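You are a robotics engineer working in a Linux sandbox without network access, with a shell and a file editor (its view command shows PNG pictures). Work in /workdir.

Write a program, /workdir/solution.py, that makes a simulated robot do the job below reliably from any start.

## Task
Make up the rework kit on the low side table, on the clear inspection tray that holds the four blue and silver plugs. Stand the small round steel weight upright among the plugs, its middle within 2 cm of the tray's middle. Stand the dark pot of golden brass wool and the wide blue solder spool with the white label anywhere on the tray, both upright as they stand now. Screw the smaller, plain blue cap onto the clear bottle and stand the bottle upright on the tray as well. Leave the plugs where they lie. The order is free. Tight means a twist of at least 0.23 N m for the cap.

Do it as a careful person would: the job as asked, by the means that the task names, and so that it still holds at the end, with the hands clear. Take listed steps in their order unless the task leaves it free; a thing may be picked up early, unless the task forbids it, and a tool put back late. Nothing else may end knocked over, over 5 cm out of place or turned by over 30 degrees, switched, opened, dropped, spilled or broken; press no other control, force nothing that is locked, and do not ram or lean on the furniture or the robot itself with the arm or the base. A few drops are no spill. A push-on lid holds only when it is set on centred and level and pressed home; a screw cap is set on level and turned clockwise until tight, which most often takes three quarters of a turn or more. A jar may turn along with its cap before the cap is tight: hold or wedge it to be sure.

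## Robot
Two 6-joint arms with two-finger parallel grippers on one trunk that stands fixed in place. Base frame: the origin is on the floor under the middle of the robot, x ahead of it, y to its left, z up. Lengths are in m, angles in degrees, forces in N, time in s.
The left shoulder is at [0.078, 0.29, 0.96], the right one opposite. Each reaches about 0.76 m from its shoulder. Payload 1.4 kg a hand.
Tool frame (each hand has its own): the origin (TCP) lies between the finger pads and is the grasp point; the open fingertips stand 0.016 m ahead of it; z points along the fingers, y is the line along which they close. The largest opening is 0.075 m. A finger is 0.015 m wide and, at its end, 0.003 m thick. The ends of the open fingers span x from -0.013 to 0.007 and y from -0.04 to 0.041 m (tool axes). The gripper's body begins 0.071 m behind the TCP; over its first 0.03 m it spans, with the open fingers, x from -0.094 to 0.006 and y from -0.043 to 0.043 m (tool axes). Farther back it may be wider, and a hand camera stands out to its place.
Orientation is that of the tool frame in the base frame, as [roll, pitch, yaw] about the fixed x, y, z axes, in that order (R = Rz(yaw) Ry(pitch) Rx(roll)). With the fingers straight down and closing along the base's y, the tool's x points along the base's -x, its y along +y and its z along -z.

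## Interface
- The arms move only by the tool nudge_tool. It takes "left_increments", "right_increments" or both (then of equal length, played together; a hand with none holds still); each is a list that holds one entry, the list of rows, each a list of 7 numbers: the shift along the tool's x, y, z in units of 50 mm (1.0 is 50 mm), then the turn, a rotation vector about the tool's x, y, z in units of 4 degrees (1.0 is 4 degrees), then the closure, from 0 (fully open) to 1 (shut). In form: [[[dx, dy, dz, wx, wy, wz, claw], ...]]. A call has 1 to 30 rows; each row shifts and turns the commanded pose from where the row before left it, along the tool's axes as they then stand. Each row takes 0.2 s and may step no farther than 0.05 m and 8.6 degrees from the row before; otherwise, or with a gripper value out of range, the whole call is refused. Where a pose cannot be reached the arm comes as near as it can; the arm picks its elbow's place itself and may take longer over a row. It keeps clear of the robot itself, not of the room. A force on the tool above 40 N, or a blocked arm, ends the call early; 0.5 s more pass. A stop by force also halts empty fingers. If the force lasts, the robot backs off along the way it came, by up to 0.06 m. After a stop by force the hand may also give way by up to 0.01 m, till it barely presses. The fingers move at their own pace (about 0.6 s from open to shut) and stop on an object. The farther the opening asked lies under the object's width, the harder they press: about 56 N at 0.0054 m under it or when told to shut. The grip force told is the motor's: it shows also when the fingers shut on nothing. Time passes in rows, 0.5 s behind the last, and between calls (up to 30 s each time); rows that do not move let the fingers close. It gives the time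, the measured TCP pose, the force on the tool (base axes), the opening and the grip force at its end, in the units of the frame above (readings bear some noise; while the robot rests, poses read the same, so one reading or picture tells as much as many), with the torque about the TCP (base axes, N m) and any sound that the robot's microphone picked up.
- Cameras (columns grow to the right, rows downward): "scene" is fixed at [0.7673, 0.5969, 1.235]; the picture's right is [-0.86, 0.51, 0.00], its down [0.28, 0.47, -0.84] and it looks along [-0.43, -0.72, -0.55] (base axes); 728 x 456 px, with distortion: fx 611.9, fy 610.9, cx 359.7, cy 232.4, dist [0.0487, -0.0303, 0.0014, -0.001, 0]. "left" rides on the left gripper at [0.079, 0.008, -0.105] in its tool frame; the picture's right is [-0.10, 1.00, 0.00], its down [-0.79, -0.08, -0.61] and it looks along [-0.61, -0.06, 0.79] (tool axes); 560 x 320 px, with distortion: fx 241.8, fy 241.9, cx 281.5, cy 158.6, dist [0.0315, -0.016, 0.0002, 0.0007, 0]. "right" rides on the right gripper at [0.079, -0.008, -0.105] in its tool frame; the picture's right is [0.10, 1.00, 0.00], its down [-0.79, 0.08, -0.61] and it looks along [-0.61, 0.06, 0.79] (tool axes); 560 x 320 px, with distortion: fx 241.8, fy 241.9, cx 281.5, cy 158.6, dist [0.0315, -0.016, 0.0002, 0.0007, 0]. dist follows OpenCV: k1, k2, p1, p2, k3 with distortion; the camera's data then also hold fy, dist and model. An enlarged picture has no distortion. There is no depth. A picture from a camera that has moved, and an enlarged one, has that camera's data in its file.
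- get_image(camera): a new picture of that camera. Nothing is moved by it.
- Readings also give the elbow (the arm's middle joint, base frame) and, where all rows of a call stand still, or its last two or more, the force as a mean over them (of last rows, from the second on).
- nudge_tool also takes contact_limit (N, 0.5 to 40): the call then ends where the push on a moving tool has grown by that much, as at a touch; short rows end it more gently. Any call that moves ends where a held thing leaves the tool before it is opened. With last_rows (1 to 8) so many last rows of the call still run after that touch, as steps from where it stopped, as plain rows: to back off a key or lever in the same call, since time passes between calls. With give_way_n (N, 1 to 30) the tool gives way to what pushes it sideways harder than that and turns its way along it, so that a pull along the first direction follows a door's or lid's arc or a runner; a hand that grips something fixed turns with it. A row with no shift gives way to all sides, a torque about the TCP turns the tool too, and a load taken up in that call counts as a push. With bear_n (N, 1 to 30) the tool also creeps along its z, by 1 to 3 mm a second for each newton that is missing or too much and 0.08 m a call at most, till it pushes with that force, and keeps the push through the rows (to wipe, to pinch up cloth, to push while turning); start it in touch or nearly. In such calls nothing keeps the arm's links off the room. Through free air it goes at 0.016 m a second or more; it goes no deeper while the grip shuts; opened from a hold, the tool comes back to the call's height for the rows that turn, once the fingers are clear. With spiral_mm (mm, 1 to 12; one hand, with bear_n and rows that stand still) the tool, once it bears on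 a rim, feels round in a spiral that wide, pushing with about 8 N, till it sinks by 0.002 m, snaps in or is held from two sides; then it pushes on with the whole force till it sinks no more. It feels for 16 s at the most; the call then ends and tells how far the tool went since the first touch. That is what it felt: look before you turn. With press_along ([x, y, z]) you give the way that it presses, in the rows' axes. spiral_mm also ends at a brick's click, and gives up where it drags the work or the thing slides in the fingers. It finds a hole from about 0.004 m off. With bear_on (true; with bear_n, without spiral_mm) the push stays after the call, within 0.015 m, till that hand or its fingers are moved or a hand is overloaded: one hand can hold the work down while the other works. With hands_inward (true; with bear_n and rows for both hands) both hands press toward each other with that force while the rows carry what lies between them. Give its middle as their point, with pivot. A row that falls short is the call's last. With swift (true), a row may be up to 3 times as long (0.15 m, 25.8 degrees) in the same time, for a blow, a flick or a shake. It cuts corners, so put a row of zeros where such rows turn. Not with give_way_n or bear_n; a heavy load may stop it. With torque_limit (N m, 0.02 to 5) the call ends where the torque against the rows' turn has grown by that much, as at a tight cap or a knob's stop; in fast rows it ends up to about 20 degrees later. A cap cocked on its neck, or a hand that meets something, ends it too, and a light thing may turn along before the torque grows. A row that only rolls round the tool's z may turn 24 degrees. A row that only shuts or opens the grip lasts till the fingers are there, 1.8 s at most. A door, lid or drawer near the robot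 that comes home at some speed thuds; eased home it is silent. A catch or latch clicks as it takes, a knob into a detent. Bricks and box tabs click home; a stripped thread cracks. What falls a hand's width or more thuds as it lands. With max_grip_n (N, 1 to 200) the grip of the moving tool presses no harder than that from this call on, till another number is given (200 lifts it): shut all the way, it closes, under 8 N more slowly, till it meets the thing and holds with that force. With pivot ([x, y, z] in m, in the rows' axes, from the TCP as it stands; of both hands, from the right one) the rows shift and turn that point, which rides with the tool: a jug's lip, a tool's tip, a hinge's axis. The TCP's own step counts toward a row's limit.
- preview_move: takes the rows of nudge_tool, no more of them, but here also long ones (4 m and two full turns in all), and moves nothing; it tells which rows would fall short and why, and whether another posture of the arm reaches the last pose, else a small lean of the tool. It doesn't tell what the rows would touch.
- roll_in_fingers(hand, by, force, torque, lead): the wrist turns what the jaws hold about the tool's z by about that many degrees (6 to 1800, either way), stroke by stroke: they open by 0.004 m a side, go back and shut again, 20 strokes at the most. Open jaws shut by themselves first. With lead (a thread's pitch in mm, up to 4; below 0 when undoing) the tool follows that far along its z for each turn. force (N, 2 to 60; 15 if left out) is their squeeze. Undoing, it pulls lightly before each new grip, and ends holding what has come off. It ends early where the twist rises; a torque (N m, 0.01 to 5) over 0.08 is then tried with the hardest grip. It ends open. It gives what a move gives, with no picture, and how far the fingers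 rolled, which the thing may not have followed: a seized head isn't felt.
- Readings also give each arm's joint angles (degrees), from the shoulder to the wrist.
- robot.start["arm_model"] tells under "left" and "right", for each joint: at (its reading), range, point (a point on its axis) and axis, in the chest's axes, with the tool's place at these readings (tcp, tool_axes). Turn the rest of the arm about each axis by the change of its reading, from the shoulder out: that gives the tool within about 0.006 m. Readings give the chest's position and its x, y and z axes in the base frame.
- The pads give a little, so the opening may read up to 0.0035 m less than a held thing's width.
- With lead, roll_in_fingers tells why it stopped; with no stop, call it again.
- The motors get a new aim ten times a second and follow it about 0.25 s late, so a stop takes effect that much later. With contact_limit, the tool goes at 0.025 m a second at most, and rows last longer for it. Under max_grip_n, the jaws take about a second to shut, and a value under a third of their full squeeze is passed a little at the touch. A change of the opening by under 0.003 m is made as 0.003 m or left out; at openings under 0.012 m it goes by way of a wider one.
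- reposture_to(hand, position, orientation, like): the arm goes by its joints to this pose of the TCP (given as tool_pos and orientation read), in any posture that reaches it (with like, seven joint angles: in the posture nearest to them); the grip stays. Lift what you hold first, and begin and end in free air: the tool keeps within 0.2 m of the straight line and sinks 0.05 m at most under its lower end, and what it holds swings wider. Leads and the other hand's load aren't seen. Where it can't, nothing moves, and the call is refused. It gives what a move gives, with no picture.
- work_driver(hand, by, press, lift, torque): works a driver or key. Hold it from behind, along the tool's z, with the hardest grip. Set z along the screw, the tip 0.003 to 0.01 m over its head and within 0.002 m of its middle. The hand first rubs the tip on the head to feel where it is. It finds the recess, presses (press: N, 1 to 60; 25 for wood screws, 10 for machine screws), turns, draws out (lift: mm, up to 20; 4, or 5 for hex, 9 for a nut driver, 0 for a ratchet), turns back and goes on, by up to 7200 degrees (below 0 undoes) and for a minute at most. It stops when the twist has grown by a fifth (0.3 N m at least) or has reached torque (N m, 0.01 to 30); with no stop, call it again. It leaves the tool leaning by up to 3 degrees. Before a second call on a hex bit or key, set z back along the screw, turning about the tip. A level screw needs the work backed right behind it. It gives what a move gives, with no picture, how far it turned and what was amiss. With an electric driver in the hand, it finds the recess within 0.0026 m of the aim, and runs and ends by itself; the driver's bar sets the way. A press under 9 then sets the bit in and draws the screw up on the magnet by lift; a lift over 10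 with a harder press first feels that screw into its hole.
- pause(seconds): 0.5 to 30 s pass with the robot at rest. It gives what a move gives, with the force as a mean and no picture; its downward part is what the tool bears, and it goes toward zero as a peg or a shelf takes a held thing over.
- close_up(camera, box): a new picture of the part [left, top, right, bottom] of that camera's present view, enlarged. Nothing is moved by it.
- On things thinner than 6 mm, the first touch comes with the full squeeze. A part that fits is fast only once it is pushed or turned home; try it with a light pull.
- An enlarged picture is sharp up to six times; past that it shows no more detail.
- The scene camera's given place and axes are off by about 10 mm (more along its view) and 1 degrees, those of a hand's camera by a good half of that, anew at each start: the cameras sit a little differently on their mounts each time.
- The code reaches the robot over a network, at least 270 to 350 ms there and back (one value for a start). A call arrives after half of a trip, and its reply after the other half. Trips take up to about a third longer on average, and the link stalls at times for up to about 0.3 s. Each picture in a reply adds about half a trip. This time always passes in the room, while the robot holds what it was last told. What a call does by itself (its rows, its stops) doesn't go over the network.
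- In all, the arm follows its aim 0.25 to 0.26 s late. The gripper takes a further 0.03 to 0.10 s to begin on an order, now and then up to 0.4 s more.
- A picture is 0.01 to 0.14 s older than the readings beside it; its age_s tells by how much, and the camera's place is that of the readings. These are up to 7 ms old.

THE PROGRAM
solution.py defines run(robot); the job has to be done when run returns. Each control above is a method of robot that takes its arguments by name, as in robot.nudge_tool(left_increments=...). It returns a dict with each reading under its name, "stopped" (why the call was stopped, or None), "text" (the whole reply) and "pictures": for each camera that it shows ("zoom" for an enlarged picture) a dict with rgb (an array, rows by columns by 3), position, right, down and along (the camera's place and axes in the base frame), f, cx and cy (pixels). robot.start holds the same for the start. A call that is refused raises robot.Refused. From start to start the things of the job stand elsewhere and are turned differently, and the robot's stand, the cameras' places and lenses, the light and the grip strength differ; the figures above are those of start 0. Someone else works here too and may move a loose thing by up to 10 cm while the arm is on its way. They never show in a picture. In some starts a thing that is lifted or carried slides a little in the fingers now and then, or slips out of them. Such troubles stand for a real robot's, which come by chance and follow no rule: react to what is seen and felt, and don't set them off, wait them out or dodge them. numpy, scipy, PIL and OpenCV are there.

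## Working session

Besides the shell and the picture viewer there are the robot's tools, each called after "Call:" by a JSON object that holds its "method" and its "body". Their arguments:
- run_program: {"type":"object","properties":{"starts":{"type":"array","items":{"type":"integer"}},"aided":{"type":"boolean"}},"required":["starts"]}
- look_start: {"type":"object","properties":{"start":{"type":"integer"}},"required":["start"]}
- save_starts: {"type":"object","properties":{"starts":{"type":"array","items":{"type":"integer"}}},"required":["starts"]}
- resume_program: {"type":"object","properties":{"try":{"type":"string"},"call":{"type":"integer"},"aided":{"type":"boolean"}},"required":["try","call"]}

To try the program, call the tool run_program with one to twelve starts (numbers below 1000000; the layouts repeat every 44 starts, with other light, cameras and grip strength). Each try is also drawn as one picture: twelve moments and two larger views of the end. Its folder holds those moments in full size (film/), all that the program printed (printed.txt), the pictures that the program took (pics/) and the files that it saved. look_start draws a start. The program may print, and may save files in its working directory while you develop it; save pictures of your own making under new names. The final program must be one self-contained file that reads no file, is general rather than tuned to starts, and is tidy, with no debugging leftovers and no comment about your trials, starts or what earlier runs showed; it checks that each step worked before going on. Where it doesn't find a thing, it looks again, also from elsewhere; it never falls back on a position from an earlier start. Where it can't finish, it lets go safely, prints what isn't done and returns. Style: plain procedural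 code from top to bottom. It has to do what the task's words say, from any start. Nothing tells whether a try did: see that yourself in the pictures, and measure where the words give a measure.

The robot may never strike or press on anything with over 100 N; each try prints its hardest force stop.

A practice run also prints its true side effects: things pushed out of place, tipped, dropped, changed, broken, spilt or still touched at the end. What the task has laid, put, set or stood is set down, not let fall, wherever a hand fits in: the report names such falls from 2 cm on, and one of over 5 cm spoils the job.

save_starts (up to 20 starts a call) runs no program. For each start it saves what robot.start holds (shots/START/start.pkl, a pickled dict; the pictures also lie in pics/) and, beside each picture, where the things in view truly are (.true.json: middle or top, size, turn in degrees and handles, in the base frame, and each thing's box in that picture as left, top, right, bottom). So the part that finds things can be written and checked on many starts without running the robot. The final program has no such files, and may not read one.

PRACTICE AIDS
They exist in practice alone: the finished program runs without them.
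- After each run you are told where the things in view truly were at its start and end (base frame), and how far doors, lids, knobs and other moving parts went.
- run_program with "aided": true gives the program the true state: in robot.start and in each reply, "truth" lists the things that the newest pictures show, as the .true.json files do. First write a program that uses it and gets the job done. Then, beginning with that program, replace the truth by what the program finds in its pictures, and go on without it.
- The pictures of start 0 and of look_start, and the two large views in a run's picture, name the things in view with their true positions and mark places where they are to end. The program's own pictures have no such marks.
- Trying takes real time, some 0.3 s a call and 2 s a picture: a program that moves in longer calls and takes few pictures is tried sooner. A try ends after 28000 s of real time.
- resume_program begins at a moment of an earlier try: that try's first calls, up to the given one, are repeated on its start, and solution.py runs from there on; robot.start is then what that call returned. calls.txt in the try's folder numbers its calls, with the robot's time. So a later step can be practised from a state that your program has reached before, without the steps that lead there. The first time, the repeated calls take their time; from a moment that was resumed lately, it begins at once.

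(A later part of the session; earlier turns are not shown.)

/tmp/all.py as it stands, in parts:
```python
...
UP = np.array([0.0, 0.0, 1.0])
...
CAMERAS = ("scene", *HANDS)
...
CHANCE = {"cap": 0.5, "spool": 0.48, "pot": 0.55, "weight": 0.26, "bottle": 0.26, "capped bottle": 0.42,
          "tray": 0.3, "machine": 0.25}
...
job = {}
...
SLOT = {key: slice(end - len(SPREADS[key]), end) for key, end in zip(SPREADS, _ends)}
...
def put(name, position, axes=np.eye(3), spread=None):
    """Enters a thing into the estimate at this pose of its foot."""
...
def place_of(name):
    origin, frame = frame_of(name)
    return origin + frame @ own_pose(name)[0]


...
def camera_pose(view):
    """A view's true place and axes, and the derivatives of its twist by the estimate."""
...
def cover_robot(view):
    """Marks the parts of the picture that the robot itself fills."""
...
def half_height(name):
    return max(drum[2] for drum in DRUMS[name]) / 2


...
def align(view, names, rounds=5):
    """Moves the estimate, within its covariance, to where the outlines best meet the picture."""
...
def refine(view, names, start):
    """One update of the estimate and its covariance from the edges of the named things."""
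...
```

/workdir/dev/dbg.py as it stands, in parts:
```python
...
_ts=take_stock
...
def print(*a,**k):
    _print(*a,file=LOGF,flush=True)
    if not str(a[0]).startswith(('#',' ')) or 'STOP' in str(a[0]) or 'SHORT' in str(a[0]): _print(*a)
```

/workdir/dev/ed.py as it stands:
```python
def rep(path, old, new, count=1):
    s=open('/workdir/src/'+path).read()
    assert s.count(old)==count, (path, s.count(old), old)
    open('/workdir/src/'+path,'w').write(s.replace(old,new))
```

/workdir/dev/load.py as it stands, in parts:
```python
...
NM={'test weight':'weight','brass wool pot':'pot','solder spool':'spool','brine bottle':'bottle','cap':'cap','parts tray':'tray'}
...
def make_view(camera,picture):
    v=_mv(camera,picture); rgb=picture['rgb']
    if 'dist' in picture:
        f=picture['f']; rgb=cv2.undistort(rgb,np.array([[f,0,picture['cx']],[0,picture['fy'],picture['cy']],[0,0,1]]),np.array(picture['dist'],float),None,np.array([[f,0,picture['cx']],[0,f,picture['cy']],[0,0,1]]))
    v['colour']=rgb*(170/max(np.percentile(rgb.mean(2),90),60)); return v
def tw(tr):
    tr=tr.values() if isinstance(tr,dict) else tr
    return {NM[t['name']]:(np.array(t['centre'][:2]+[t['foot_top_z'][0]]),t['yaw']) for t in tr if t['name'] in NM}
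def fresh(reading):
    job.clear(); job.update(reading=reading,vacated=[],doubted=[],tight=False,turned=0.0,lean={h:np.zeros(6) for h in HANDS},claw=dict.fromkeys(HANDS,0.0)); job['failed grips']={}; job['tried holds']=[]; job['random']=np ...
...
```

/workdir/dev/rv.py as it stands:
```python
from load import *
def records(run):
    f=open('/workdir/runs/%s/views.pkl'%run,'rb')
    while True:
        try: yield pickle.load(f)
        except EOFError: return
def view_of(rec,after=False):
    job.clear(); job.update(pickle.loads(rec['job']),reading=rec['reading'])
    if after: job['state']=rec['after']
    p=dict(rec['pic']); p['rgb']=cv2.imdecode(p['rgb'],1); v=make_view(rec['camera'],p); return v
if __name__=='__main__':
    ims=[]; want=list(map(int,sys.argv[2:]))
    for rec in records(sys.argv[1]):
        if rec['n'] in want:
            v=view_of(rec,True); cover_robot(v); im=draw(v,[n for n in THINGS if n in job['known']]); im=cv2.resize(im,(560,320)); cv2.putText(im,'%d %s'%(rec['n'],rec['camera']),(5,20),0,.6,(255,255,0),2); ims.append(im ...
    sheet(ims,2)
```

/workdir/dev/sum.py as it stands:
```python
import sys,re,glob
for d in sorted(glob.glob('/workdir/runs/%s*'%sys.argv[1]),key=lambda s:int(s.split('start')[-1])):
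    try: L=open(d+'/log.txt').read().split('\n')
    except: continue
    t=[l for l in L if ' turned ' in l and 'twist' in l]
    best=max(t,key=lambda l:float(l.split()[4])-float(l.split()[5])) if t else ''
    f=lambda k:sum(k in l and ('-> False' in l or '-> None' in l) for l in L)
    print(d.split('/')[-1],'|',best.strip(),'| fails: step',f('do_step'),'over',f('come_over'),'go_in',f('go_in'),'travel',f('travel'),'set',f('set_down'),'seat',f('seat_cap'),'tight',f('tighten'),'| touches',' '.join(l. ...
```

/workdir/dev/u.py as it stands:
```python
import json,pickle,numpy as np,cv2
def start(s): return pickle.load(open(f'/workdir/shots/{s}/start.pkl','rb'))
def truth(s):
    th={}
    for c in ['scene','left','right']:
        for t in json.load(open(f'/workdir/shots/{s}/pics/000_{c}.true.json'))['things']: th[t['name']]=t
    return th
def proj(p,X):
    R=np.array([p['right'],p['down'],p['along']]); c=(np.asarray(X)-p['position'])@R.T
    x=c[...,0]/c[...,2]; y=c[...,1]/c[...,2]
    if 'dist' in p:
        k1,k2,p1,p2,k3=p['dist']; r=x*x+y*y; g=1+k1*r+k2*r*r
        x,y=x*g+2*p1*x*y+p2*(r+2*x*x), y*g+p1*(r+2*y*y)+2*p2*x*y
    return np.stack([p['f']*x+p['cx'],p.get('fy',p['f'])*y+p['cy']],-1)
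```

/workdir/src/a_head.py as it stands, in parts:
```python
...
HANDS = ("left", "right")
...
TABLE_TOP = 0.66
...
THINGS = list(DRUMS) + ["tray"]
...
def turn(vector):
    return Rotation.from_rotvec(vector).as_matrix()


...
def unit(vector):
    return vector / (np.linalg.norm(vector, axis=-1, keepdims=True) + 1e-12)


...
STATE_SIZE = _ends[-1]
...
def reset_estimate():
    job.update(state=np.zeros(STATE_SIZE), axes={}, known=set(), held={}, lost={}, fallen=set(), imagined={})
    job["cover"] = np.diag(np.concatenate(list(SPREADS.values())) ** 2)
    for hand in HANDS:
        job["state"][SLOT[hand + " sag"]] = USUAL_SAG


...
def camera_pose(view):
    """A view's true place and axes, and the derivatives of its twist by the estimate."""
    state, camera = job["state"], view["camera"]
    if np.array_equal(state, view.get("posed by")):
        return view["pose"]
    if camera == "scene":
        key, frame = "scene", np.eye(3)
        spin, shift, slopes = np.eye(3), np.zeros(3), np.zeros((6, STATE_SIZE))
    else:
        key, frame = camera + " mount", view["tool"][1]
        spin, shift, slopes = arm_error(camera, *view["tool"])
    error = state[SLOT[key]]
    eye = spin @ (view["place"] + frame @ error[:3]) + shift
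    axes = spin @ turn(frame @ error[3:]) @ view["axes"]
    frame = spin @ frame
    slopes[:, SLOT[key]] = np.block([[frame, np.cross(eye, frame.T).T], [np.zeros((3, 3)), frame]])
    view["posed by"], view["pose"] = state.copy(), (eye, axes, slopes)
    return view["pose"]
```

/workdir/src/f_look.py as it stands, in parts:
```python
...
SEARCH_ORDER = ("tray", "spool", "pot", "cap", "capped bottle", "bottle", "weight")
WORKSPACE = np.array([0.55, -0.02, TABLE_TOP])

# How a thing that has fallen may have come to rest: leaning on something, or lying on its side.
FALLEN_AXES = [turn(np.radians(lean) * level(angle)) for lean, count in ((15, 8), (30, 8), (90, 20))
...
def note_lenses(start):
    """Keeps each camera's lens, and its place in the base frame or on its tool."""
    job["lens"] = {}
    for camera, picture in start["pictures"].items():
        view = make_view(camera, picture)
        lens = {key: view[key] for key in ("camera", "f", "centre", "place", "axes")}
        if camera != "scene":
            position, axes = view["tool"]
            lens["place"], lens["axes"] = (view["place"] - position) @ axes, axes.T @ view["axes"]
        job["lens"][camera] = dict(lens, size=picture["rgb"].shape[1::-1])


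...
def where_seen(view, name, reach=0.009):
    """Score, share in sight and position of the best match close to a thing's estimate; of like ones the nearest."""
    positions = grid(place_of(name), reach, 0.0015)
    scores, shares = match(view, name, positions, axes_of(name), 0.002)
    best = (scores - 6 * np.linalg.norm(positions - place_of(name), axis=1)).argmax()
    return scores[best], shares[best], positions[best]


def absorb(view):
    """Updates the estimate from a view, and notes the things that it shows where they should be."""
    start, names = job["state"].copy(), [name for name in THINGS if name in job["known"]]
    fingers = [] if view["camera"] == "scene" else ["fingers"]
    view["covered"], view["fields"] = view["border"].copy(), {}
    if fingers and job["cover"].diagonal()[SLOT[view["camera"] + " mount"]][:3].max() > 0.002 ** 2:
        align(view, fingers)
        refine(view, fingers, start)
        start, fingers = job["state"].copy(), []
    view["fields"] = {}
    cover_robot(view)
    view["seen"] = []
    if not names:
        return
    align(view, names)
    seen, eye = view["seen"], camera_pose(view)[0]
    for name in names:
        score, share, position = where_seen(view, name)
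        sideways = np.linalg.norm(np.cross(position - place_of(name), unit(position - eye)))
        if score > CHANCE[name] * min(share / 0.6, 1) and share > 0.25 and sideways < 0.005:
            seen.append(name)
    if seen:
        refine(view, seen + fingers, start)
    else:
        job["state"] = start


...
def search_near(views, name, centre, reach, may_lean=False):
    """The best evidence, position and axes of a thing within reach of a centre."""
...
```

```bash
cd /workdir; python dev/sum.py 039 | cut -c1-200; head -32 runs/039_start120/log.txt | cut -c1-190; head -24 runs/039_start120/scores.txt
```

```text
039_start112 | #276   turned 414 twist 1.70 -1.67 False | fails: step 3 over 1 go_in 0 travel 1 set 1 seat 0 tight 0 | touches -0.1 0.4 0.7 -5.9 -0.1 -0.8 | short 7 stop 2
039_start113 | #225   turned 434 twist 0.99 -0.78 False | fails: step 0 over 0 go_in 0 travel 0 set 0 seat 0 tight 0 | touches -0.9 0.7 -0.2 -4.6 -1.8 | short 0 stop 0
039_start114 | #304   turned 436 twist 1.09 -0.93 False | fails: step 1 over 1 go_in 0 travel 0 set 0 seat 0 tight 0 | touches -0.3 -2.0 -0.7 -0.7 -5.7 -2.1 | short 0 stop 0
039_start115 | #287   turned 435 twist 1.06 -0.79 False | fails: step 1 over 0 go_in 0 travel 0 set 0 seat 0 tight 0 | touches 21.1 26.0 -2.2 -1.9 -0.9 -4.6 -1.1 | short 2 stop 1
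039_start116 | #295   turned 412 twist 0.91 -0.80 False | fails: step 0 over 0 go_in 0 travel 0 set 0 seat 0 tight 0 | touches -1.1 -0.3 0.4 2.3 -4.9 -1.0 | short 0 stop 0
039_start117 | #257   turned 430 twist 0.95 -0.83 False | fails: step 0 over 0 go_in 0 travel 0 set 0 seat 0 tight 0 | touches -0.3 -3.5 -0.9 -4.7 1.7 | short 0 stop 0
039_start118 | #220   turned 435 twist 1.02 -0.81 False | fails: step 0 over 0 go_in 0 travel 0 set 0 seat 0 tight 0 | touches 0.0 1.2 0.6 -4.0 -1.0 | short 0 stop 0
039_start119 | #262   turned 435 twist 0.98 -0.84 False | fails: step 0 over 0 go_in 0 travel 0 set 0 seat 0 tight 0 | touches -1.7 -0.3 0.8 -5.5 -2.7 | short 0 stop 0
039_start120 |  | fails: step 28 over 14 go_in 0 travel 186 set 0 seat 0 tight 0 | touches  | short 0 stop 0
039_start121 | #218   turned 432 twist 0.92 -0.74 False | fails: step 0 over 0 go_in 0 travel 0 set 0 seat 0 tight 0 | touches -1.8 0.2 0.3 -6.0 -5.1 | short 0 stop 0
039_start122 | #238   turned 410 twist 1.02 -0.90 False | fails: step 0 over 0 go_in 0 travel 0 set 0 seat 0 tight 0 | touches -2.1 0.9 3.4 -5.4 -2.2 | short 0 stop 0
039_start123 | #300   turned 432 twist 0.99 -0.77 False | fails: step 0 over 0 go_in 0 travel 0 set 0 seat 0 tight 0 | touches 0.7 1.2 -0.0 2.0 -5.0 -1.2 | short 0 stop 0
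#0 search tray 1 views reach 0.30 -> 0.47 [ 650. -164.  660.] lean 0 0s
#0 search spool 1 views reach 0.36 -> 0.34 [ 484. -194.  660.] lean 0 1s
#0 search pot 1 views reach 0.36 -> 0.38 [ 457. -110.  660.] lean 0 1s
#0 search cap 1 views reach 0.36 -> 0.38 [ 391. -161.  660.] lean 0 1s
#4-4 search_machine() -> 0.16 [ 932.    29.5 1175. ] 7s 
#8-8 search_machine() -> 0.07 [ 806.8 -597.2 1175. ] 10s 
#12-12 search_machine() -> 0.07 [ 836.6 -595.8 1175. ] 13s 
#12-13 travel(left [224. 343. 910. -60.  28.]) -> True 1s 
#13-13 travel(right [ 262. -246.  910.   18.   10.]) -> False 0s 
#13-13 travel(right [ 270. -300.  910.   -1.   28.]) -> False 0s 
#13-13 travel(right [ 241. -195.  910.    7.   10.]) -> False 0s 
#13-13 travel(right [ 208. -152.  910.   -2.   10.]) -> False 0s 
#13-13 travel(right [ 224. -344.  950.    1.   10.]) -> False 0s 
#13-13 travel(right [ 241. -405.  950.   61.   10.]) -> False 0s 
#16 search cap 5 views reach 0.12 -> 0.69 [ 394.1 -168.   660. ] lean 0 0s
#16-16 search_machine() -> 0.27 [ 836.7 -595.9 1175. ] 17s 
#16 search bottle 5 views reach 0.36 -> 0.67 [ 417.8 -295.9  660. ] lean 0 4s
#16 search weight 5 views reach 0.36 -> 0.26 [435.8 -37.9 660. ] lean 0 3s
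#19 search weight 3 views reach 0.36 -> 0.06 [ 366.8 -397.9  660. ] lean 0 2s
#20 search weight 4 views reach 0.36 -> 0.21 [438.8 -37.9 660. ] lean 0 2s
#20-20 travel(right [ 270. -300.  910.  -10.   28.]) -> False 0s 
#20-20 travel(right [ 262. -246.  910.    8.   10.]) -> False 0s 
#20-20 travel(right [ 241. -195.  910.   -3.   10.]) -> False 0s 
#20-20 travel(right [ 208. -152.  910.  -10.   10.]) -> False 0s 
#20-20 travel(right [ 224. -344.  950.   -6.   10.]) -> False 0s 
#20-20 travel(right [ 241. -405.  910.   55.   10.]) -> False 0s 
#20-22 travel(left [461. -98. 765. -45.  30.]) -> True 1s 
#23 search weight 5 views reach 0.36 -> 0.22 [435.8 -40.9 660. ] lean 0 2s
#23-25 travel(left [224. 343. 910. -62.  28.]) -> True 1s 
#26 search weight 5 views reach 0.36 -> 0.39 [ 522.8 -334.9  660. ] lean 0 12s
#26-26 travel(right [ 270. -300.  910.  -10.   28.]) -> False 0s 
#26-26 travel(right [ 262. -246.  910.    8.   10.]) -> False 0s 
3 left -cap:0.00/0.5 -spo:0.11/0.8 -pot:0.14/1.0 +tra:0.39/0.8
4 right +cap:0.87/0.8 +spo:0.87/1.0 +pot:0.95/1.0 +tra:0.79/0.8
7 left -cap:-0.04/1.0 -spo:0.34/0.6 -pot:0.10/1.0 -tra:0.02/0.3
8 right -cap:0.00/0.0 +spo:0.89/0.9 -pot:0.26/0.2 +tra:0.78/0.9
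11 left -cap:0.00/0.0 -spo:0.00/0.0 -pot:0.00/0.0 -tra:-0.01/0.3
12 right +cap:0.69/0.5 +spo:0.74/1.0 +pot:0.95/1.0 +tra:0.76/0.9
14 scene +cap:0.84/0.8 +spo:0.86/1.0 +pot:0.92/1.0 +tra:0.80/1.0
15 left -cap:0.00/1.0 -spo:0.01/0.8 -pot:-0.00/1.0 -tra:0.31/0.7
16 right -cap:0.16/0.1 +spo:0.74/1.0 +pot:0.93/1.0 +tra:0.82/1.0
17 scene +cap:0.85/0.8 +spo:0.86/1.0 +pot:0.92/1.0 +bot:0.50/1.0 +tra:0.80/1.0
18 left -cap:0.00/1.0 -spo:0.21/0.8 -pot:0.10/1.0 +bot:0.25/0.8 -tra:0.27/0.7
19 right -cap:0.21/0.1 +spo:0.88/0.7 +pot:0.93/1.0 +bot:0.63/0.6 +tra:0.83/0.9
20 right -cap:0.21/0.1 +spo:0.89/0.7 +pot:0.95/1.0 +bot:0.61/0.6 +tra:0.78/0.9
23 left -cap:0.08/1.0 -spo:0.09/0.8 -pot:0.17/0.9 -bot:0.09/0.5 -tra:0.12/0.7
26 right -cap:0.21/0.1 +spo:0.88/0.7 +pot:0.95/1.0 +bot:0.61/0.6 +tra:0.75/0.9
29 left -cap:0.21/0.3 -spo:0.07/0.9 -pot:0.03/0.6 +bot:0.28/0.5 -tra:0.03/0.9
32 scene +cap:0.84/0.8 +spo:0.86/1.0 +pot:0.91/1.0 +wei:0.55/1.0 +bot:0.50/1.0 +tra:0.82/1.0
33 left -cap:0.00/1.0 -spo:0.04/0.8 -pot:0.13/0.8 -wei:-0.00/1.0 -bot:0.22/0.8 -tra:0.23/0.7
34 right -cap:0.30/0.2 +spo:0.90/0.7 +pot:0.94/1.0 +wei:0.51/1.0 +bot:0.66/0.7 +tra:0.82/0.9
35 scene +cap:0.84/0.8 +spo:0.86/1.0 +pot:0.91/1.0 +wei:0.55/1.0 +bot:0.51/1.0 +tra:0.82/1.0
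36 left -cap:0.00/1.0 -spo:0.04/0.8 -pot:0.13/0.8 -wei:-0.00/1.0 -bot:0.22/0.8 -tra:0.25/0.7
37 right -cap:0.29/0.2 +spo:0.91/0.7 +pot:0.94/1.0 +wei:0.51/1.0 +bot:0.66/0.7 +tra:0.83/0.9
41 scene +cap:0.84/0.8 +spo:0.85/1.0 +pot:0.91/1.0 +wei:0.53/1.0 +bot:0.50/1.0 +tra:0.82/1.0
42 left -cap:0.31/1.0 -spo:0.00/0.7 -pot:0.24/1.0 +wei:0.33/0.6 -bot:-0.09/0.3 -tra:-0.06/0.8
```

View /workdir/runs/039_start120/film.png

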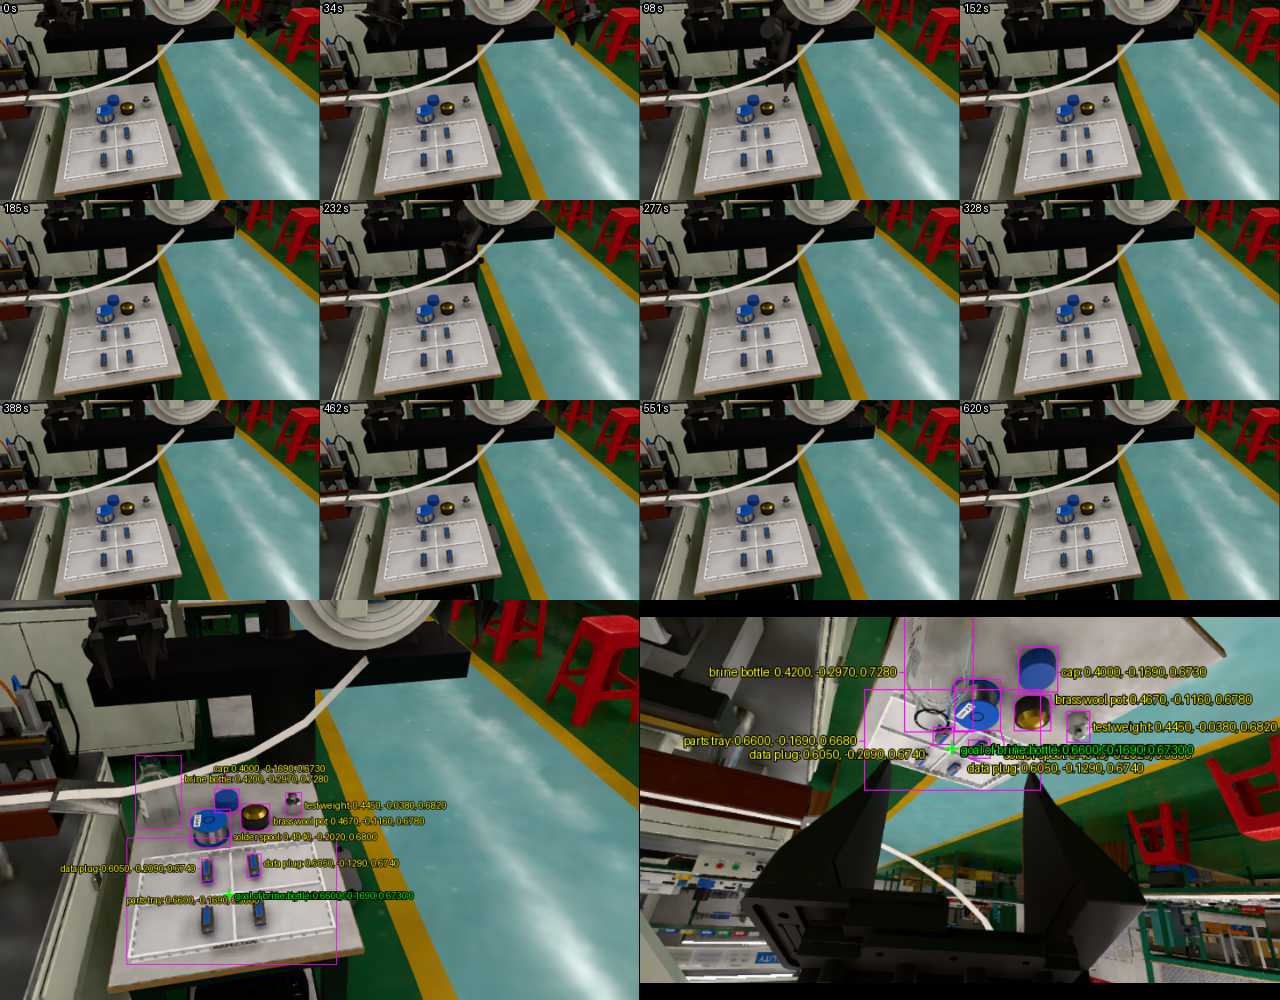

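```bash
cd /workdir/dev; export OMP_NUM_THREADS=1 OPENBLAS_NUM_THREADS=1; python rv.py 039_start120 3 4 7 8 15 14; cat > q5.py <<'EOF'
from rv import *
for rec in records(sys.argv[1]):
    if rec['n']<=16:
        J=pickle.loads(rec['job']); s=J['state']; c=rec['camera']
        if c!='scene': print(rec['n'],c,'joints',np.degrees(s[SLOT[c+' joints']]),'->',np.degrees(rec['after'][SLOT[c+' joints']]),'sd',np.degrees(np.sqrt(J['cover'].diagonal()[SLOT[c+' joints']])),'mount',s[SLOT[c+' mount']]*1e3)
EOF
python q5.py 039_start120; ls; grep -n "def start\|def truth" -A6 u.py | head -30; ls ../shots | wc -l
```

```text
3 left joints [-0.61  0.4   1.47  3.34  3.12 10.73] -> [-1.51  0.19  1.18  4.78  3.26  8.6 ] sd [0.94 1.72 1.67 2.12 0.8  1.35] mount [-4.2   0.67  4.3   4.36 -1.65 -1.06]
4 right joints [ 0.    0.54 -0.56  0.82 -0.97  1.37] -> [-0.29  0.63 -0.56  1.57 -1.03  1.07] sd [0.88 1.25 1.41 1.17 0.67 1.3 ] mount [ 2.76  1.79 -8.86  7.35 -1.94 -4.36]
7 left joints [-1.6   0.16  1.5   4.72  3.33  8.77] -> [-1.6   0.16  1.5   4.72  3.33  8.77] sd [0.67 1.62 1.46 1.77 0.67 0.84] mount [-4.22  0.57  4.49  3.51 -2.7  -3.19]
8 right joints [-0.29  0.63 -0.56  1.57 -1.03  1.07] -> [-0.39  0.72 -0.5   1.51 -1.19  1.04] sd [0.68 1.12 1.02 0.77 0.49 0.83] mount [ 2.55  1.67 -9.06  8.9  -0.47 -5.47]
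11 left joints [-1.62  0.18  1.54  4.68  3.34  8.82] -> [-1.62  0.18  1.54  4.68  3.34  8.82] sd [0.67 1.62 1.46 1.77 0.67 0.84] mount [-4.22  0.57  4.49  3.49 -2.76 -3.21]
12 right joints [-0.39  0.72 -0.5   1.51 -1.19  1.04] -> [-0.29  0.68 -0.6   1.73 -1.06  1.07] sd [0.65 1.06 0.93 0.66 0.42 0.75] mount [ 2.55  1.62 -9.29  9.33  0.36 -5.86]
15 left joints [-1.64  0.18  1.53  4.7   3.34  8.83] -> [-1.64  0.18  1.53  4.7   3.34  8.83] sd [0.67 1.62 1.46 1.78 0.68 0.84] mount [-4.22  0.57  4.49  3.49 -2.75 -3.21]
16 right joints [-0.3   0.7  -0.54  1.63 -1.07  1.09] -> [-0.29  0.79 -0.61  1.67 -1.05  1.1 ] sd [0.6  1.03 0.88 0.57 0.36 0.62] mount [ 2.57  1.62 -9.28  8.52  0.57 -5.76]
build.sh
cal1.pkl
cal1.py
cal2.py
dbg.py
ed.py
fing.py
fit0.py
fs.py
fv.py
g1.py
g2.py
gi.py
hh.py
hh2.py
hs.py
kin.py
load.py
log.sh
m1.pkl
m1.py
m10.py
m11.py
m12.py
m13.py
m2.py
m3.py
m4.py
m5.py
m6.py
m7.py
m8.py
m9.py
mem.py
p1.py
p2.py
p3.py
p4.py
p5.py
p6.py
p7.py
p8.py
pl.py
play.py
prof.py
q1.py
q2.py
q3.py
q4.py
q5.py
rr.py
rr2.py
rr3.py
rv.py
side.py
snap.py
sum.py
t1.py
t2.py
t3.py
t4.py
u.py
w1.py
w2.py
w3.py
ws0.py
ws1.py
ws2.py
wv.py
x1.py
x10.py
x11.py
x12.py
x13.py
x14.py
x15.py
x2.py
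x3.py
x4.py
x5.py
x6.py
x7.py
x8.py
x9.py
2:def start(s): return pickle.load(open(f'/workdir/shots/{s}/start.pkl','rb'))
3:def truth(s):
4-    th={}
5-    for c in ['scene','left','right']:
6-        for t in json.load(open(f'/workdir/shots/{s}/pics/000_{c}.true.json'))['things']: th[t['name']]=t
7-    return th
8-def proj(p,X):
9-    R=np.array([p['right'],p['down'],p['along']]); c=(np.asarray(X)-p['position'])@R.T
44
```

View /tmp/a.png

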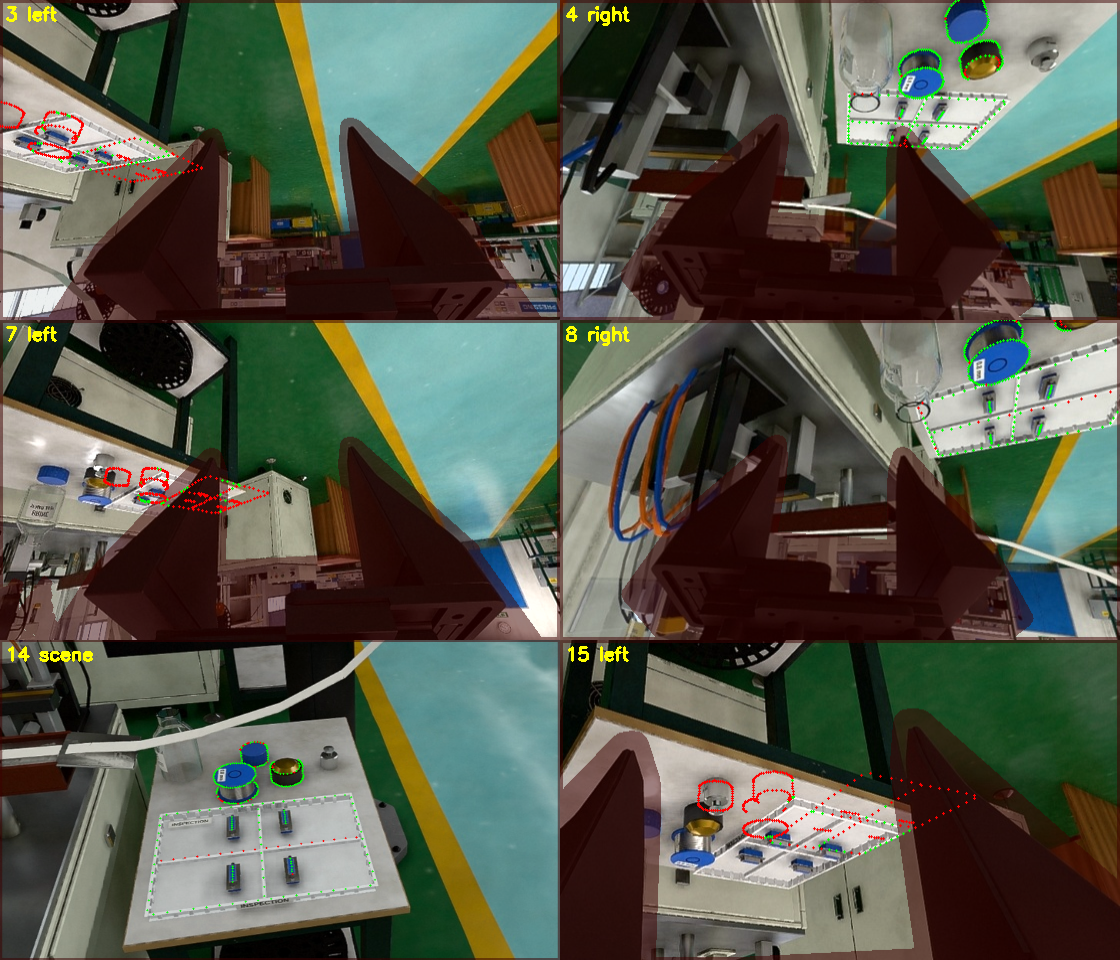

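```bash
cd /workdir/dev; export OMP_NUM_THREADS=1 OPENBLAS_NUM_THREADS=1; for r in ../runs/03[3489]_*; do echo -n "$(basename $r | sed 's/_start/:/')=$(grep search_machine $r/log.txt | awk '{printf "%s,", $4}') "; done | fold -w 220; echo; sed -n 9,30p u.py; cat ../runs/039_start120/pics/000_left.json | tr -d ' \n' | cut -c1-600; echo; python -c "
import json;d=json.load(open('/workdir/shots/3/pics/000_left.true.json'));print(d.keys());print(d['things'][0])"; ls ../runs | cut -d_ -f1 | uniq -c | tail -14 | tr '\n' ' '; df -h /workdir | tail -1
```

```text
033:11=1.42,1.89, 033:12=1.21,1.87, 033:13=1.37,2.42, 033:16=1.96,2.36, 033:17=1.48,2.19, 033:21=1.15,2.03, 033:24=0.86,1.17, 033:38=1.19,1.37, 033:39=1.88,2.27, 033:41=2.03,2.21, 033:5=1.31,1.46, 033:7=1.37,2.28, 034:13
=1.41,2.47, 034:24=0.83,1.10, 034:44=2.25,2.89, 034:45=1.40,1.81, 034:46=1.76,1.99, 034:49=1.33,1.63, 034:50=1.43,2.45, 034:52=1.97,2.12, 034:53=1.59,2.21, 034:54=2.01,2.43, 034:58=1.98,2.82, 034:62=1.38,1.99, 038:100=0.
98,1.54, 038:101=1.17,2.21, 038:102=1.57,2.34, 038:103=0.93,1.38, 038:104=2.14,2.68, 038:105=1.60,2.42, 038:106=1.47,2.10, 038:107=1.53,1.84, 038:108=1.42,2.42, 038:109=1.05,1.56, 038:110=2.22,2.92, 038:111=1.30,2.08, 03
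9:112=1.11,1.60, 039:113=1.47,2.18, 039:114=2.32,2.57, 039:115=1.65,2.14, 039:116=1.47,2.33, 039:117=1.75,2.45, 039:118=0.91,1.80, 039:119=1.83,2.03, 039:120=0.16,0.07,0.07,0.27, 039:121=1.55,1.84, 039:122=1.85,2.48, 039
:123=1.69,2.68, 
    R=np.array([p['right'],p['down'],p['along']]); c=(np.asarray(X)-p['position'])@R.T
    x=c[...,0]/c[...,2]; y=c[...,1]/c[...,2]
    if 'dist' in p:
        k1,k2,p1,p2,k3=p['dist']; r=x*x+y*y; g=1+k1*r+k2*r*r
        x,y=x*g+2*p1*x*y+p2*(r+2*x*x), y*g+p1*(r+2*y*y)+2*p2*x*y
    return np.stack([p['f']*x+p['cx'],p.get('fy',p['f'])*y+p['cy']],-1)
{"position":[0.3084,0.4252,1.012],"right":[0.0934,0.9956,0.0115],"down":[0.7836,-0.0806,0.616],"along":[0.6142,-0.0485,-0.7877],"f":241.8,"cx":281.5,"cy":158.6,"fy":241.9,"dist":[0.0315,-0.016,0.0002,0.0007,0],"model":"radial","age_s":0.049}

dict_keys(['time_s', 'things'])
{'name': 'test weight', 'centre': [0.382, -0.069, 0.682], 'size': [0.032, 0.032, 0.044], 'yaw': -138.0, 'tilt': 0, 'foot_top_z': [0.66, 0.704], 'box': [139, 90, 163, 115]}
     12 026       2 027       4 028       1 029      12 030       1 031       1 032      12 033      12 034       6 035      12 036       6 037      12 038      12 039 /dev/vda        252G  7.5G   74G  10% /
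```

Call:
{"method": "save_starts", "body": {"starts": [120,164,208,252,296,162,206,250,147,191,235,148,192,141,185,152,196,156,200,153]}}

```text
shots/120: start.pkl, pics/000_scene.true.json, pics/000_right.true.json, pics/000_left.true.json
shots/164: start.pkl, pics/000_scene.true.json, pics/000_right.true.json, pics/000_left.true.json
shots/208: start.pkl, pics/000_scene.true.json, pics/000_right.true.json, pics/000_left.true.json
shots/252: start.pkl, pics/000_scene.true.json, pics/000_right.true.json, pics/000_left.true.json
shots/296: start.pkl, pics/000_scene.true.json, pics/000_right.true.json, pics/000_left.true.json
shots/162: start.pkl, pics/000_scene.true.json, pics/000_right.true.json, pics/000_left.true.json
shots/206: start.pkl, pics/000_scene.true.json, pics/000_right.true.json, pics/000_left.true.json
shots/250: start.pkl, pics/000_scene.true.json, pics/000_right.true.json, pics/000_left.true.json
shots/147: start.pkl, pics/000_scene.true.json, pics/000_right.true.json, pics/000_left.true.json
shots/191: start.pkl, pics/000_scene.true.json, pics/000_right.true.json, pics/000_left.true.json
shots/235: start.pkl, pics/000_scene.true.json, pics/000_right.true.json, pics/000_left.true.json
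shots/148: start.pkl, pics/000_scene.true.json, pics/000_right.true.json, pics/000_left.true.json
shots/192: start.pkl, pics/000_scene.true.json, pics/000_right.true.json, pics/000_left.true.json
shots/141: start.pkl, pics/000_scene.true.json, pics/000_right.true.json, pics/000_left.true.json
shots/185: start.pkl, pics/000_scene.true.json, pics/000_right.true.json, pics/000_left.true.json
shots/152: start.pkl, pics/000_scene.true.json, pics/000_right.true.json, pics/000_left.true.json
shots/196: start.pkl, pics/000_scene.true.json, pics/000_right.true.json, pics/000_left.true.json
shots/156: start.pkl, pics/000_scene.true.json, pics/000_right.true.json, pics/000_left.true.json
shots/200: start.pkl, pics/000_scene.true.json, pics/000_right.true.json, pics/000_left.true.json
shots/153: start.pkl, pics/000_scene.true.json, pics/000_right.true.json, pics/000_left.true.json
```

Call:
{"method": "save_starts", "body": {"starts": [300,301,302,303,304,305,306,307,308,309,310,311,312,313,314,315,316,317,318,319]}}

```text
shots/300: start.pkl, pics/000_scene.true.json, pics/000_right.true.json, pics/000_left.true.json
shots/301: start.pkl, pics/000_scene.true.json, pics/000_right.true.json, pics/000_left.true.json
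shots/302: start.pkl, pics/000_scene.true.json, pics/000_right.true.json, pics/000_left.true.json
shots/303: start.pkl, pics/000_scene.true.json, pics/000_right.true.json, pics/000_left.true.json
shots/304: start.pkl, pics/000_scene.true.json, pics/000_right.true.json, pics/000_left.true.json
shots/305: start.pkl, pics/000_scene.true.json, pics/000_right.true.json, pics/000_left.true.json
shots/306: start.pkl, pics/000_scene.true.json, pics/000_right.true.json, pics/000_left.true.json
shots/307: start.pkl, pics/000_scene.true.json, pics/000_right.true.json, pics/000_left.true.json
shots/308: start.pkl, pics/000_scene.true.json, pics/000_right.true.json, pics/000_left.true.json
shots/309: start.pkl, pics/000_scene.true.json, pics/000_right.true.json, pics/000_left.true.json
shots/310: start.pkl, pics/000_scene.true.json, pics/000_right.true.json, pics/000_left.true.json
shots/311: start.pkl, pics/000_scene.true.json, pics/000_right.true.json, pics/000_left.true.json
shots/312: start.pkl, pics/000_scene.true.json, pics/000_right.true.json, pics/000_left.true.json
shots/313: start.pkl, pics/000_scene.true.json, pics/000_right.true.json, pics/000_left.true.json
shots/314: start.pkl, pics/000_scene.true.json, pics/000_right.true.json, pics/000_left.true.json
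shots/315: start.pkl, pics/000_scene.true.json, pics/000_right.true.json, pics/000_left.true.json
shots/316: start.pkl, pics/000_scene.true.json, pics/000_right.true.json, pics/000_left.true.json
shots/317: start.pkl, pics/000_scene.true.json, pics/000_right.true.json, pics/000_left.true.json
shots/318: start.pkl, pics/000_scene.true.json, pics/000_right.true.json, pics/000_left.true.json
shots/319: start.pkl, pics/000_scene.true.json, pics/000_right.true.json, pics/000_left.true.json
```

Call:
{"method": "save_starts", "body": {"starts": [320,321,322,323,324,325,326,327,328,329,330,331,332,333,334,335,336,337,338,339]}}

```text
shots/320: start.pkl, pics/000_scene.true.json, pics/000_right.true.json, pics/000_left.true.json
shots/321: start.pkl, pics/000_scene.true.json, pics/000_right.true.json, pics/000_left.true.json
shots/322: start.pkl, pics/000_scene.true.json, pics/000_right.true.json, pics/000_left.true.json
shots/323: start.pkl, pics/000_scene.true.json, pics/000_right.true.json, pics/000_left.true.json
shots/324: start.pkl, pics/000_scene.true.json, pics/000_right.true.json, pics/000_left.true.json
shots/325: start.pkl, pics/000_scene.true.json, pics/000_right.true.json, pics/000_left.true.json
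shots/326: start.pkl, pics/000_scene.true.json, pics/000_right.true.json, pics/000_left.true.json
shots/327: start.pkl, pics/000_scene.true.json, pics/000_right.true.json, pics/000_left.true.json
shots/328: start.pkl, pics/000_scene.true.json, pics/000_right.true.json, pics/000_left.true.json
shots/329: start.pkl, pics/000_scene.true.json, pics/000_right.true.json, pics/000_left.true.json
shots/330: start.pkl, pics/000_scene.true.json, pics/000_right.true.json, pics/000_left.true.json
shots/331: start.pkl, pics/000_scene.true.json, pics/000_right.true.json, pics/000_left.true.json
shots/332: start.pkl, pics/000_scene.true.json, pics/000_right.true.json, pics/000_left.true.json
shots/333: start.pkl, pics/000_scene.true.json, pics/000_right.true.json, pics/000_left.true.json
shots/334: start.pkl, pics/000_scene.true.json, pics/000_right.true.json, pics/000_left.true.json
shots/335: start.pkl, pics/000_scene.true.json, pics/000_right.true.json, pics/000_left.true.json
shots/336: start.pkl, pics/000_scene.true.json, pics/000_right.true.json, pics/000_left.true.json
shots/337: start.pkl, pics/000_scene.true.json, pics/000_right.true.json, pics/000_left.true.json
shots/338: start.pkl, pics/000_scene.true.json, pics/000_right.true.json, pics/000_left.true.json
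shots/339: start.pkl, pics/000_scene.true.json, pics/000_right.true.json, pics/000_left.true.json
```

```bash
cd /workdir/dev; export OMP_NUM_THREADS=1 OPENBLAS_NUM_THREADS=1; cat > q6.py <<'EOF'
# first locks on the start pictures
from load import *
import os, u
S=sorted(int(s) for s in os.listdir('/workdir/shots'))
if len(sys.argv)>2: S=list(map(int,sys.argv[1:]))
else: S=S[int(sys.argv[1])::2]
for s in S:
    d=start(s); fresh({k:v for k,v in d.items() if k!='pictures'}); T=tw(truth(s))
    views=[make_view(c,d['pictures'][c]) for c in CAMERAS]; cover_robot(views[0]); out=[]
    for name in ('tray','spool','pot','cap'):
        score,p,a=search_near(views[:1],name,WORKSPACE,.3 if name=='tray' else .36)
        if score>.05:
            put(name,p,a)
            if np.linalg.norm((p-T[name][0])[:2])>.045: out.append('WRONG %s %.2f'%(name,score))
        else: out.append('no '+name)
    for v in views:
        absorb(v); c=v['camera']; ev=0; vis=0
        for n in job['known']:
            sc,sh,_=where_seen(v,n); ev+=sc-CHANCE[n]*min(sh/.6,1); vis+=min(sh/.6,1)
        errs=[]; pic=d['pictures'][c]; eye,ax,_=camera_pose(v); P=dict(pic,position=eye,right=ax[:,0],down=ax[:,1],along=ax[:,2])
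        for t in json.load(open(f'/workdir/shots/{s}/pics/000_{c}.true.json'))['things']:
            n=NM.get(t['name']); b=np.array(t['box'])
            if n in job['known'] and n!='tray' and b[0]>0 and b[1]>0 and b[2]<pic['rgb'].shape[1]-1 and b[3]<pic['rgb'].shape[0]-1:
                errs.append(np.linalg.norm(u.proj(P,place_of(n)+UP*half_height(n))-(b[:2]+b[2:])/2))
        out.append('%s %s ev %.2f vis %.1f err %s'%(c[0],''.join(n[0] for n in v['seen']) or '-',ev,vis,'%d'%np.median(errs) if errs else '?'))
    print(s,' | '.join(out),flush=True)
EOF
python q6.py 0 > /tmp/l0.txt 2>&1 & python q6.py 1 > /tmp/l1.txt 2>&1; wait; cat /tmp/l0.txt /tmp/l1.txt | sort -n > /tmp/l.txt; wc -l /tmp/l.txt; python - <<'EOF'
import re
rows=[]
for l in open('/tmp/l.txt'):
    s=l.split()[0]
    if 'WRONG' in l or 'no ' in l: print(l.strip())
    for m in re.finditer(r'([slr]) (\S+) ev (\S+) vis (\S+) err (\S+)',l): rows.append((float(m[3]),s,m[1],m[2],m[4],m[5]))
rows.sort(); print(' ; '.join('%s%s %s ev%.2f v%s e%s'%(r[1],r[2],r[3],r[0],r[4],r[5]) for r in rows if r[0]<.45 or (r[5]!='?' and int(r[5])>6)))
EOF
```

```text
10 /tmp/l.txt
```

```bash
tail -5 /tmp/l0.txt; ls /workdir/shots | tr '\n' ' '
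```

```text
Traceback (most recent call last):
  File "/workdir/dev/q6.py", line 22, in <module>
    n=NM.get(t['name']); b=np.array(t['box'])
                                    ~^^^^^^^
KeyError: 'box'
0 1 10 11 12 120 13 14 141 147 148 15 152 153 156 16 162 164 17 18 185 19 191 192 196 2 20 200 206 208 21 22 23 235 24 25 250 252 26 27 28 29 296 3 30 300 301 302 303 304 305 306 307 308 309 31 310 311 312 313 314 315 316 317 318 319 32 320 321 322 323 324 325 326 327 328 329 33 330 331 332 333 334 335 336 337 338 339 34 35 36 37 38 39 4 40 41 42 43 5 6 7 8 9 
```

```bash
cd /workdir/dev; export OMP_NUM_THREADS=1 OPENBLAS_NUM_THREADS=1; sed -i "s/b=np.array(t\['box'\])/b=np.array(t.get('box',[0,0,0,0]))/" q6.py; cat > q6s.py <<'EOF'
import re
rows=[]
for l in open('/tmp/l.txt'):
    s=l.split()[0]
    if 'WRONG' in l or 'no ' in l: print(l.strip())
    for m in re.finditer(r'([slr]) (\S+) ev (\S+) vis (\S+) err (\S+)',l): rows.append((float(m[3]),s,m[1],m[2],m[4],m[5]))
rows.sort(); print(len(rows),' ; '.join('%s%s %s ev%.2f v%s e%s'%(r[1],r[2],r[3],r[0],r[4],r[5]) for r in rows if r[0]<.5 or (r[5]!='?' and int(r[5])>6)))
EOF
python q6.py 0 > /tmp/l0.txt 2>&1 & python q6.py 1 > /tmp/l1.txt 2>&1; wait; cat /tmp/l0.txt /tmp/l1.txt | sort -n > /tmp/l.txt; wc -l /tmp/l.txt; python q6s.py
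```

```text
104 /tmp/l.txt
4 WRONG spool 0.24 | WRONG pot 0.35 | s cspt ev 1.40 vis 4.0 err 1 | l cspt ev 1.63 vis 4.0 err 0 | r cspt ev 1.34 vis 3.7 err 1
24 no tray | s csp ev 0.98 vis 3.0 err 0 | l cp ev 0.85 vis 2.3 err 3 | r csp ev 1.05 vis 2.8 err 1
141 WRONG spool 0.30 | WRONG pot 0.34 | WRONG cap 0.40 | s cspt ev 1.68 vis 4.0 err 0 | l pt ev 0.91 vis 2.2 err 2 | r cspt ev 1.30 vis 3.6 err 1
156 WRONG tray 0.25 | s cspt ev 1.34 vis 4.0 err 1 | l cspt ev 1.22 vis 3.8 err 1 | r csp ev 1.23 vis 3.6 err 1
200 WRONG tray 0.13 | WRONG pot 0.06 | s cst ev 0.94 vis 3.3 err 1 | l cst ev 0.08 vis 3.6 err 4 | r cst ev 0.22 vis 4.0 err 1
303 no cap | s spt ev 1.35 vis 3.0 err 1 | l spt ev 1.13 vis 2.7 err 1 | r spt ev 1.00 vis 2.6 err 2
316 WRONG tray 0.48 | WRONG spool 0.35 | WRONG pot 0.37 | WRONG cap 0.37 | s cspt ev 1.69 vis 4.0 err 0 | l cspt ev 1.65 vis 4.0 err 0 | r cspt ev 1.61 vis 4.0 err 1
312 252l t ev-1.14 v3.5 e? ; 120l t ev-1.13 v3.8 e? ; 164l t ev-1.13 v3.9 e? ; 152l c ev-0.49 v2.8 e? ; 315l - ev-0.41 v2.4 e17 ; 21l - ev-0.32 v2.0 e? ; 323l - ev-0.18 v1.0 e? ; 200l cst ev0.08 v3.6 e4 ; 200r cst ev0.22 v4.0 e1 ; 208l - ev0.26 v1.0 e? ; 6l cpt ev1.02 v2.5 e8
```

```bash
cd /workdir/dev; export OMP_NUM_THREADS=1 OPENBLAS_NUM_THREADS=1; python - <<'EOF'
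from ed import rep
rep('f_look.py','''def absorb(view):
    """Updates the estimate from a view, and notes the things that it shows where they should be."""
    start, names = job["state"].copy(), [name for name in THINGS if name in job["known"]]
''','''def things_shown(view, names):
    """The things that a view shows where they should be, and by how much their scores pass chance."""
    shown, eye = {}, camera_pose(view)[0]
    for name in names:
        score, share, position = where_seen(view, name)
        excess = score - CHANCE[name] * min(share / 0.6, 1)
        sideways = np.linalg.norm(np.cross(position - place_of(name), unit(position - eye)))
        if excess > 0 and share > 0.25 and sideways < 0.005:
            shown[name] = excess
    return shown


def absorb(view):
    """Updates the estimate from a view, and notes the things that it shows where they should be."""
    start, names = job["state"].copy(), [name for name in THINGS if name in job["known"]]
''')
rep('f_look.py','''    seen, eye = view["seen"], camera_pose(view)[0]
    for name in names:
        score, share, position = where_seen(view, name)
        sideways = np.linalg.norm(np.cross(position - place_of(name), unit(position - eye)))
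        if score > CHANCE[name] * min(share / 0.6, 1) and share > 0.25 and sideways < 0.005:
            seen.append(name)
    if seen:
        refine(view, seen + fingers, start)
    else:
        job["state"] = start
''','''    shown = things_shown(view, names)
    # While an arm's errors are unknown, some one outline can be made to fit almost any picture.
    if sum(shown.values()) > (0 if view["camera"] in job["aligned"] else FIRM_FIT):
        job["aligned"].add(view["camera"])
        view["seen"] = list(shown)
        refine(view, view["seen"] + fingers, start)
    else:
        job["state"] = start
''')
rep('f_look.py','''WORKSPACE = np.array([0.55, -0.02, TABLE_TOP])
''','''WORKSPACE = np.array([0.55, -0.02, TABLE_TOP])
FIRM_FIT = 0.55
''')
rep('a_head.py','''    job.update(state=np.zeros(STATE_SIZE), axes={}, known=set(), held={}, lost={}, fallen=set(), imagined={})
''','''    job.update(state=np.zeros(STATE_SIZE), axes={}, aligned={"scene"})
    job.update(known=set(), held={}, lost={}, fallen=set(), imagined={})
''')
EOF
cat > q7.py <<'EOF'
# backing of first locks: true picture, and pictures shifted far (null)
import load
from load import *
import os, copy
G=load.__dict__; _ts=things_shown; B=[]
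def ts(v,n):
    r=_ts(v,n); B.append((sum(r.values()),''.join(k[0] for k in r))); return r
G['things_shown']=ts
S=sorted(int(s) for s in os.listdir('/workdir/shots'))[int(sys.argv[1])::2]
for s in S:
    d=start(s); fresh({k:v for k,v in d.items() if k!='pictures'})
    views=[make_view(c,d['pictures'][c]) for c in CAMERAS]; cover_robot(views[0]); out=[]
    for name in ('tray','spool','pot','cap'):
        score,p,a=search_near(views[:1],name,WORKSPACE,.3 if name=='tray' else .36)
        if score>.05: put(name,p,a)
    absorb(views[0]); J=copy.deepcopy(job)
    for c in HANDS:
        for k,ang in enumerate((0,-22,22)):
            job.clear(); job.update(copy.deepcopy(J)); v=make_view(c,d['pictures'][c])
            if ang:
                align(v,['fingers']); refine(v,['fingers'],J['state']); v['axes']=turn(UP*np.radians(ang))@v['axes']; v.pop('posed by',None)
            absorb(v); out.append('%s%d:%.2f:%s'%(c[0],k,*B[-1]))
    print(s,' '.join(out),flush=True)
EOF
python q7.py 0 > /tmp/l0.txt 2>&1 & python q7.py 1 > /tmp/l1.txt 2>&1; wait; cat /tmp/l0.txt /tmp/l1.txt | sort -n > /tmp/l.txt; wc -l /tmp/l.txt; python - <<'EOF'
T=[];N=[]
for l in open('/tmp/l.txt'):
    s,*w=l.split()
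    for x in w:
        k,b,n=x.split(':'); (T if k[1]=='0' else N).append((float(b),s+k[0],n))
T.sort(); N.sort(reverse=True); print('true low',' '.join('%s:%.2f%s'%(s,b,n) for b,s,n in T[:26])); print('null high',len(N),' '.join('%s:%.2f%s'%(s,b,n) for b,s,n in N[:30]))
EOF
```

```text
104 /tmp/l.txt
true low 208l:0.00 21l:0.00 315l:0.00 323l:0.00 252l:0.01t 120l:0.13t 152l:0.13c 164l:0.13t 24l:0.71cp 192l:0.76pt 141l:0.78pt 16l:0.78cp 191r:0.78csp 31l:0.78cp 5l:0.78pt 200l:0.79cst 317l:0.80pt 185l:0.82pt 335l:0.84pt 39r:0.86cst 9l:0.86pt 200r:0.87cst 338l:0.88pt 336l:0.89ct 10l:0.90pt 162l:0.92pt
null high 416 12r:1.44cspt 31r:1.41cspt 2l:1.41cspt 322l:1.39cspt 308l:1.37cspt 304l:1.36cspt 37l:1.35cspt 333l:1.35cspt 14r:1.35cspt 8l:1.34cspt 1l:1.34cspt 322l:1.32cspt 27l:1.32cspt 36l:1.31cspt 35l:1.30cspt 338r:1.30cspt 330l:1.28cspt 43l:1.26cspt 0r:1.25cspt 327l:1.24cspt 323r:1.24cspt 206r:1.24cspt 40l:1.23cspt 29r:1.23cspt 14l:1.22cspt 329l:1.21cspt 309l:1.21cspt 310l:1.18cspt 307l:1.18cspt 304l:1.17cspt
```

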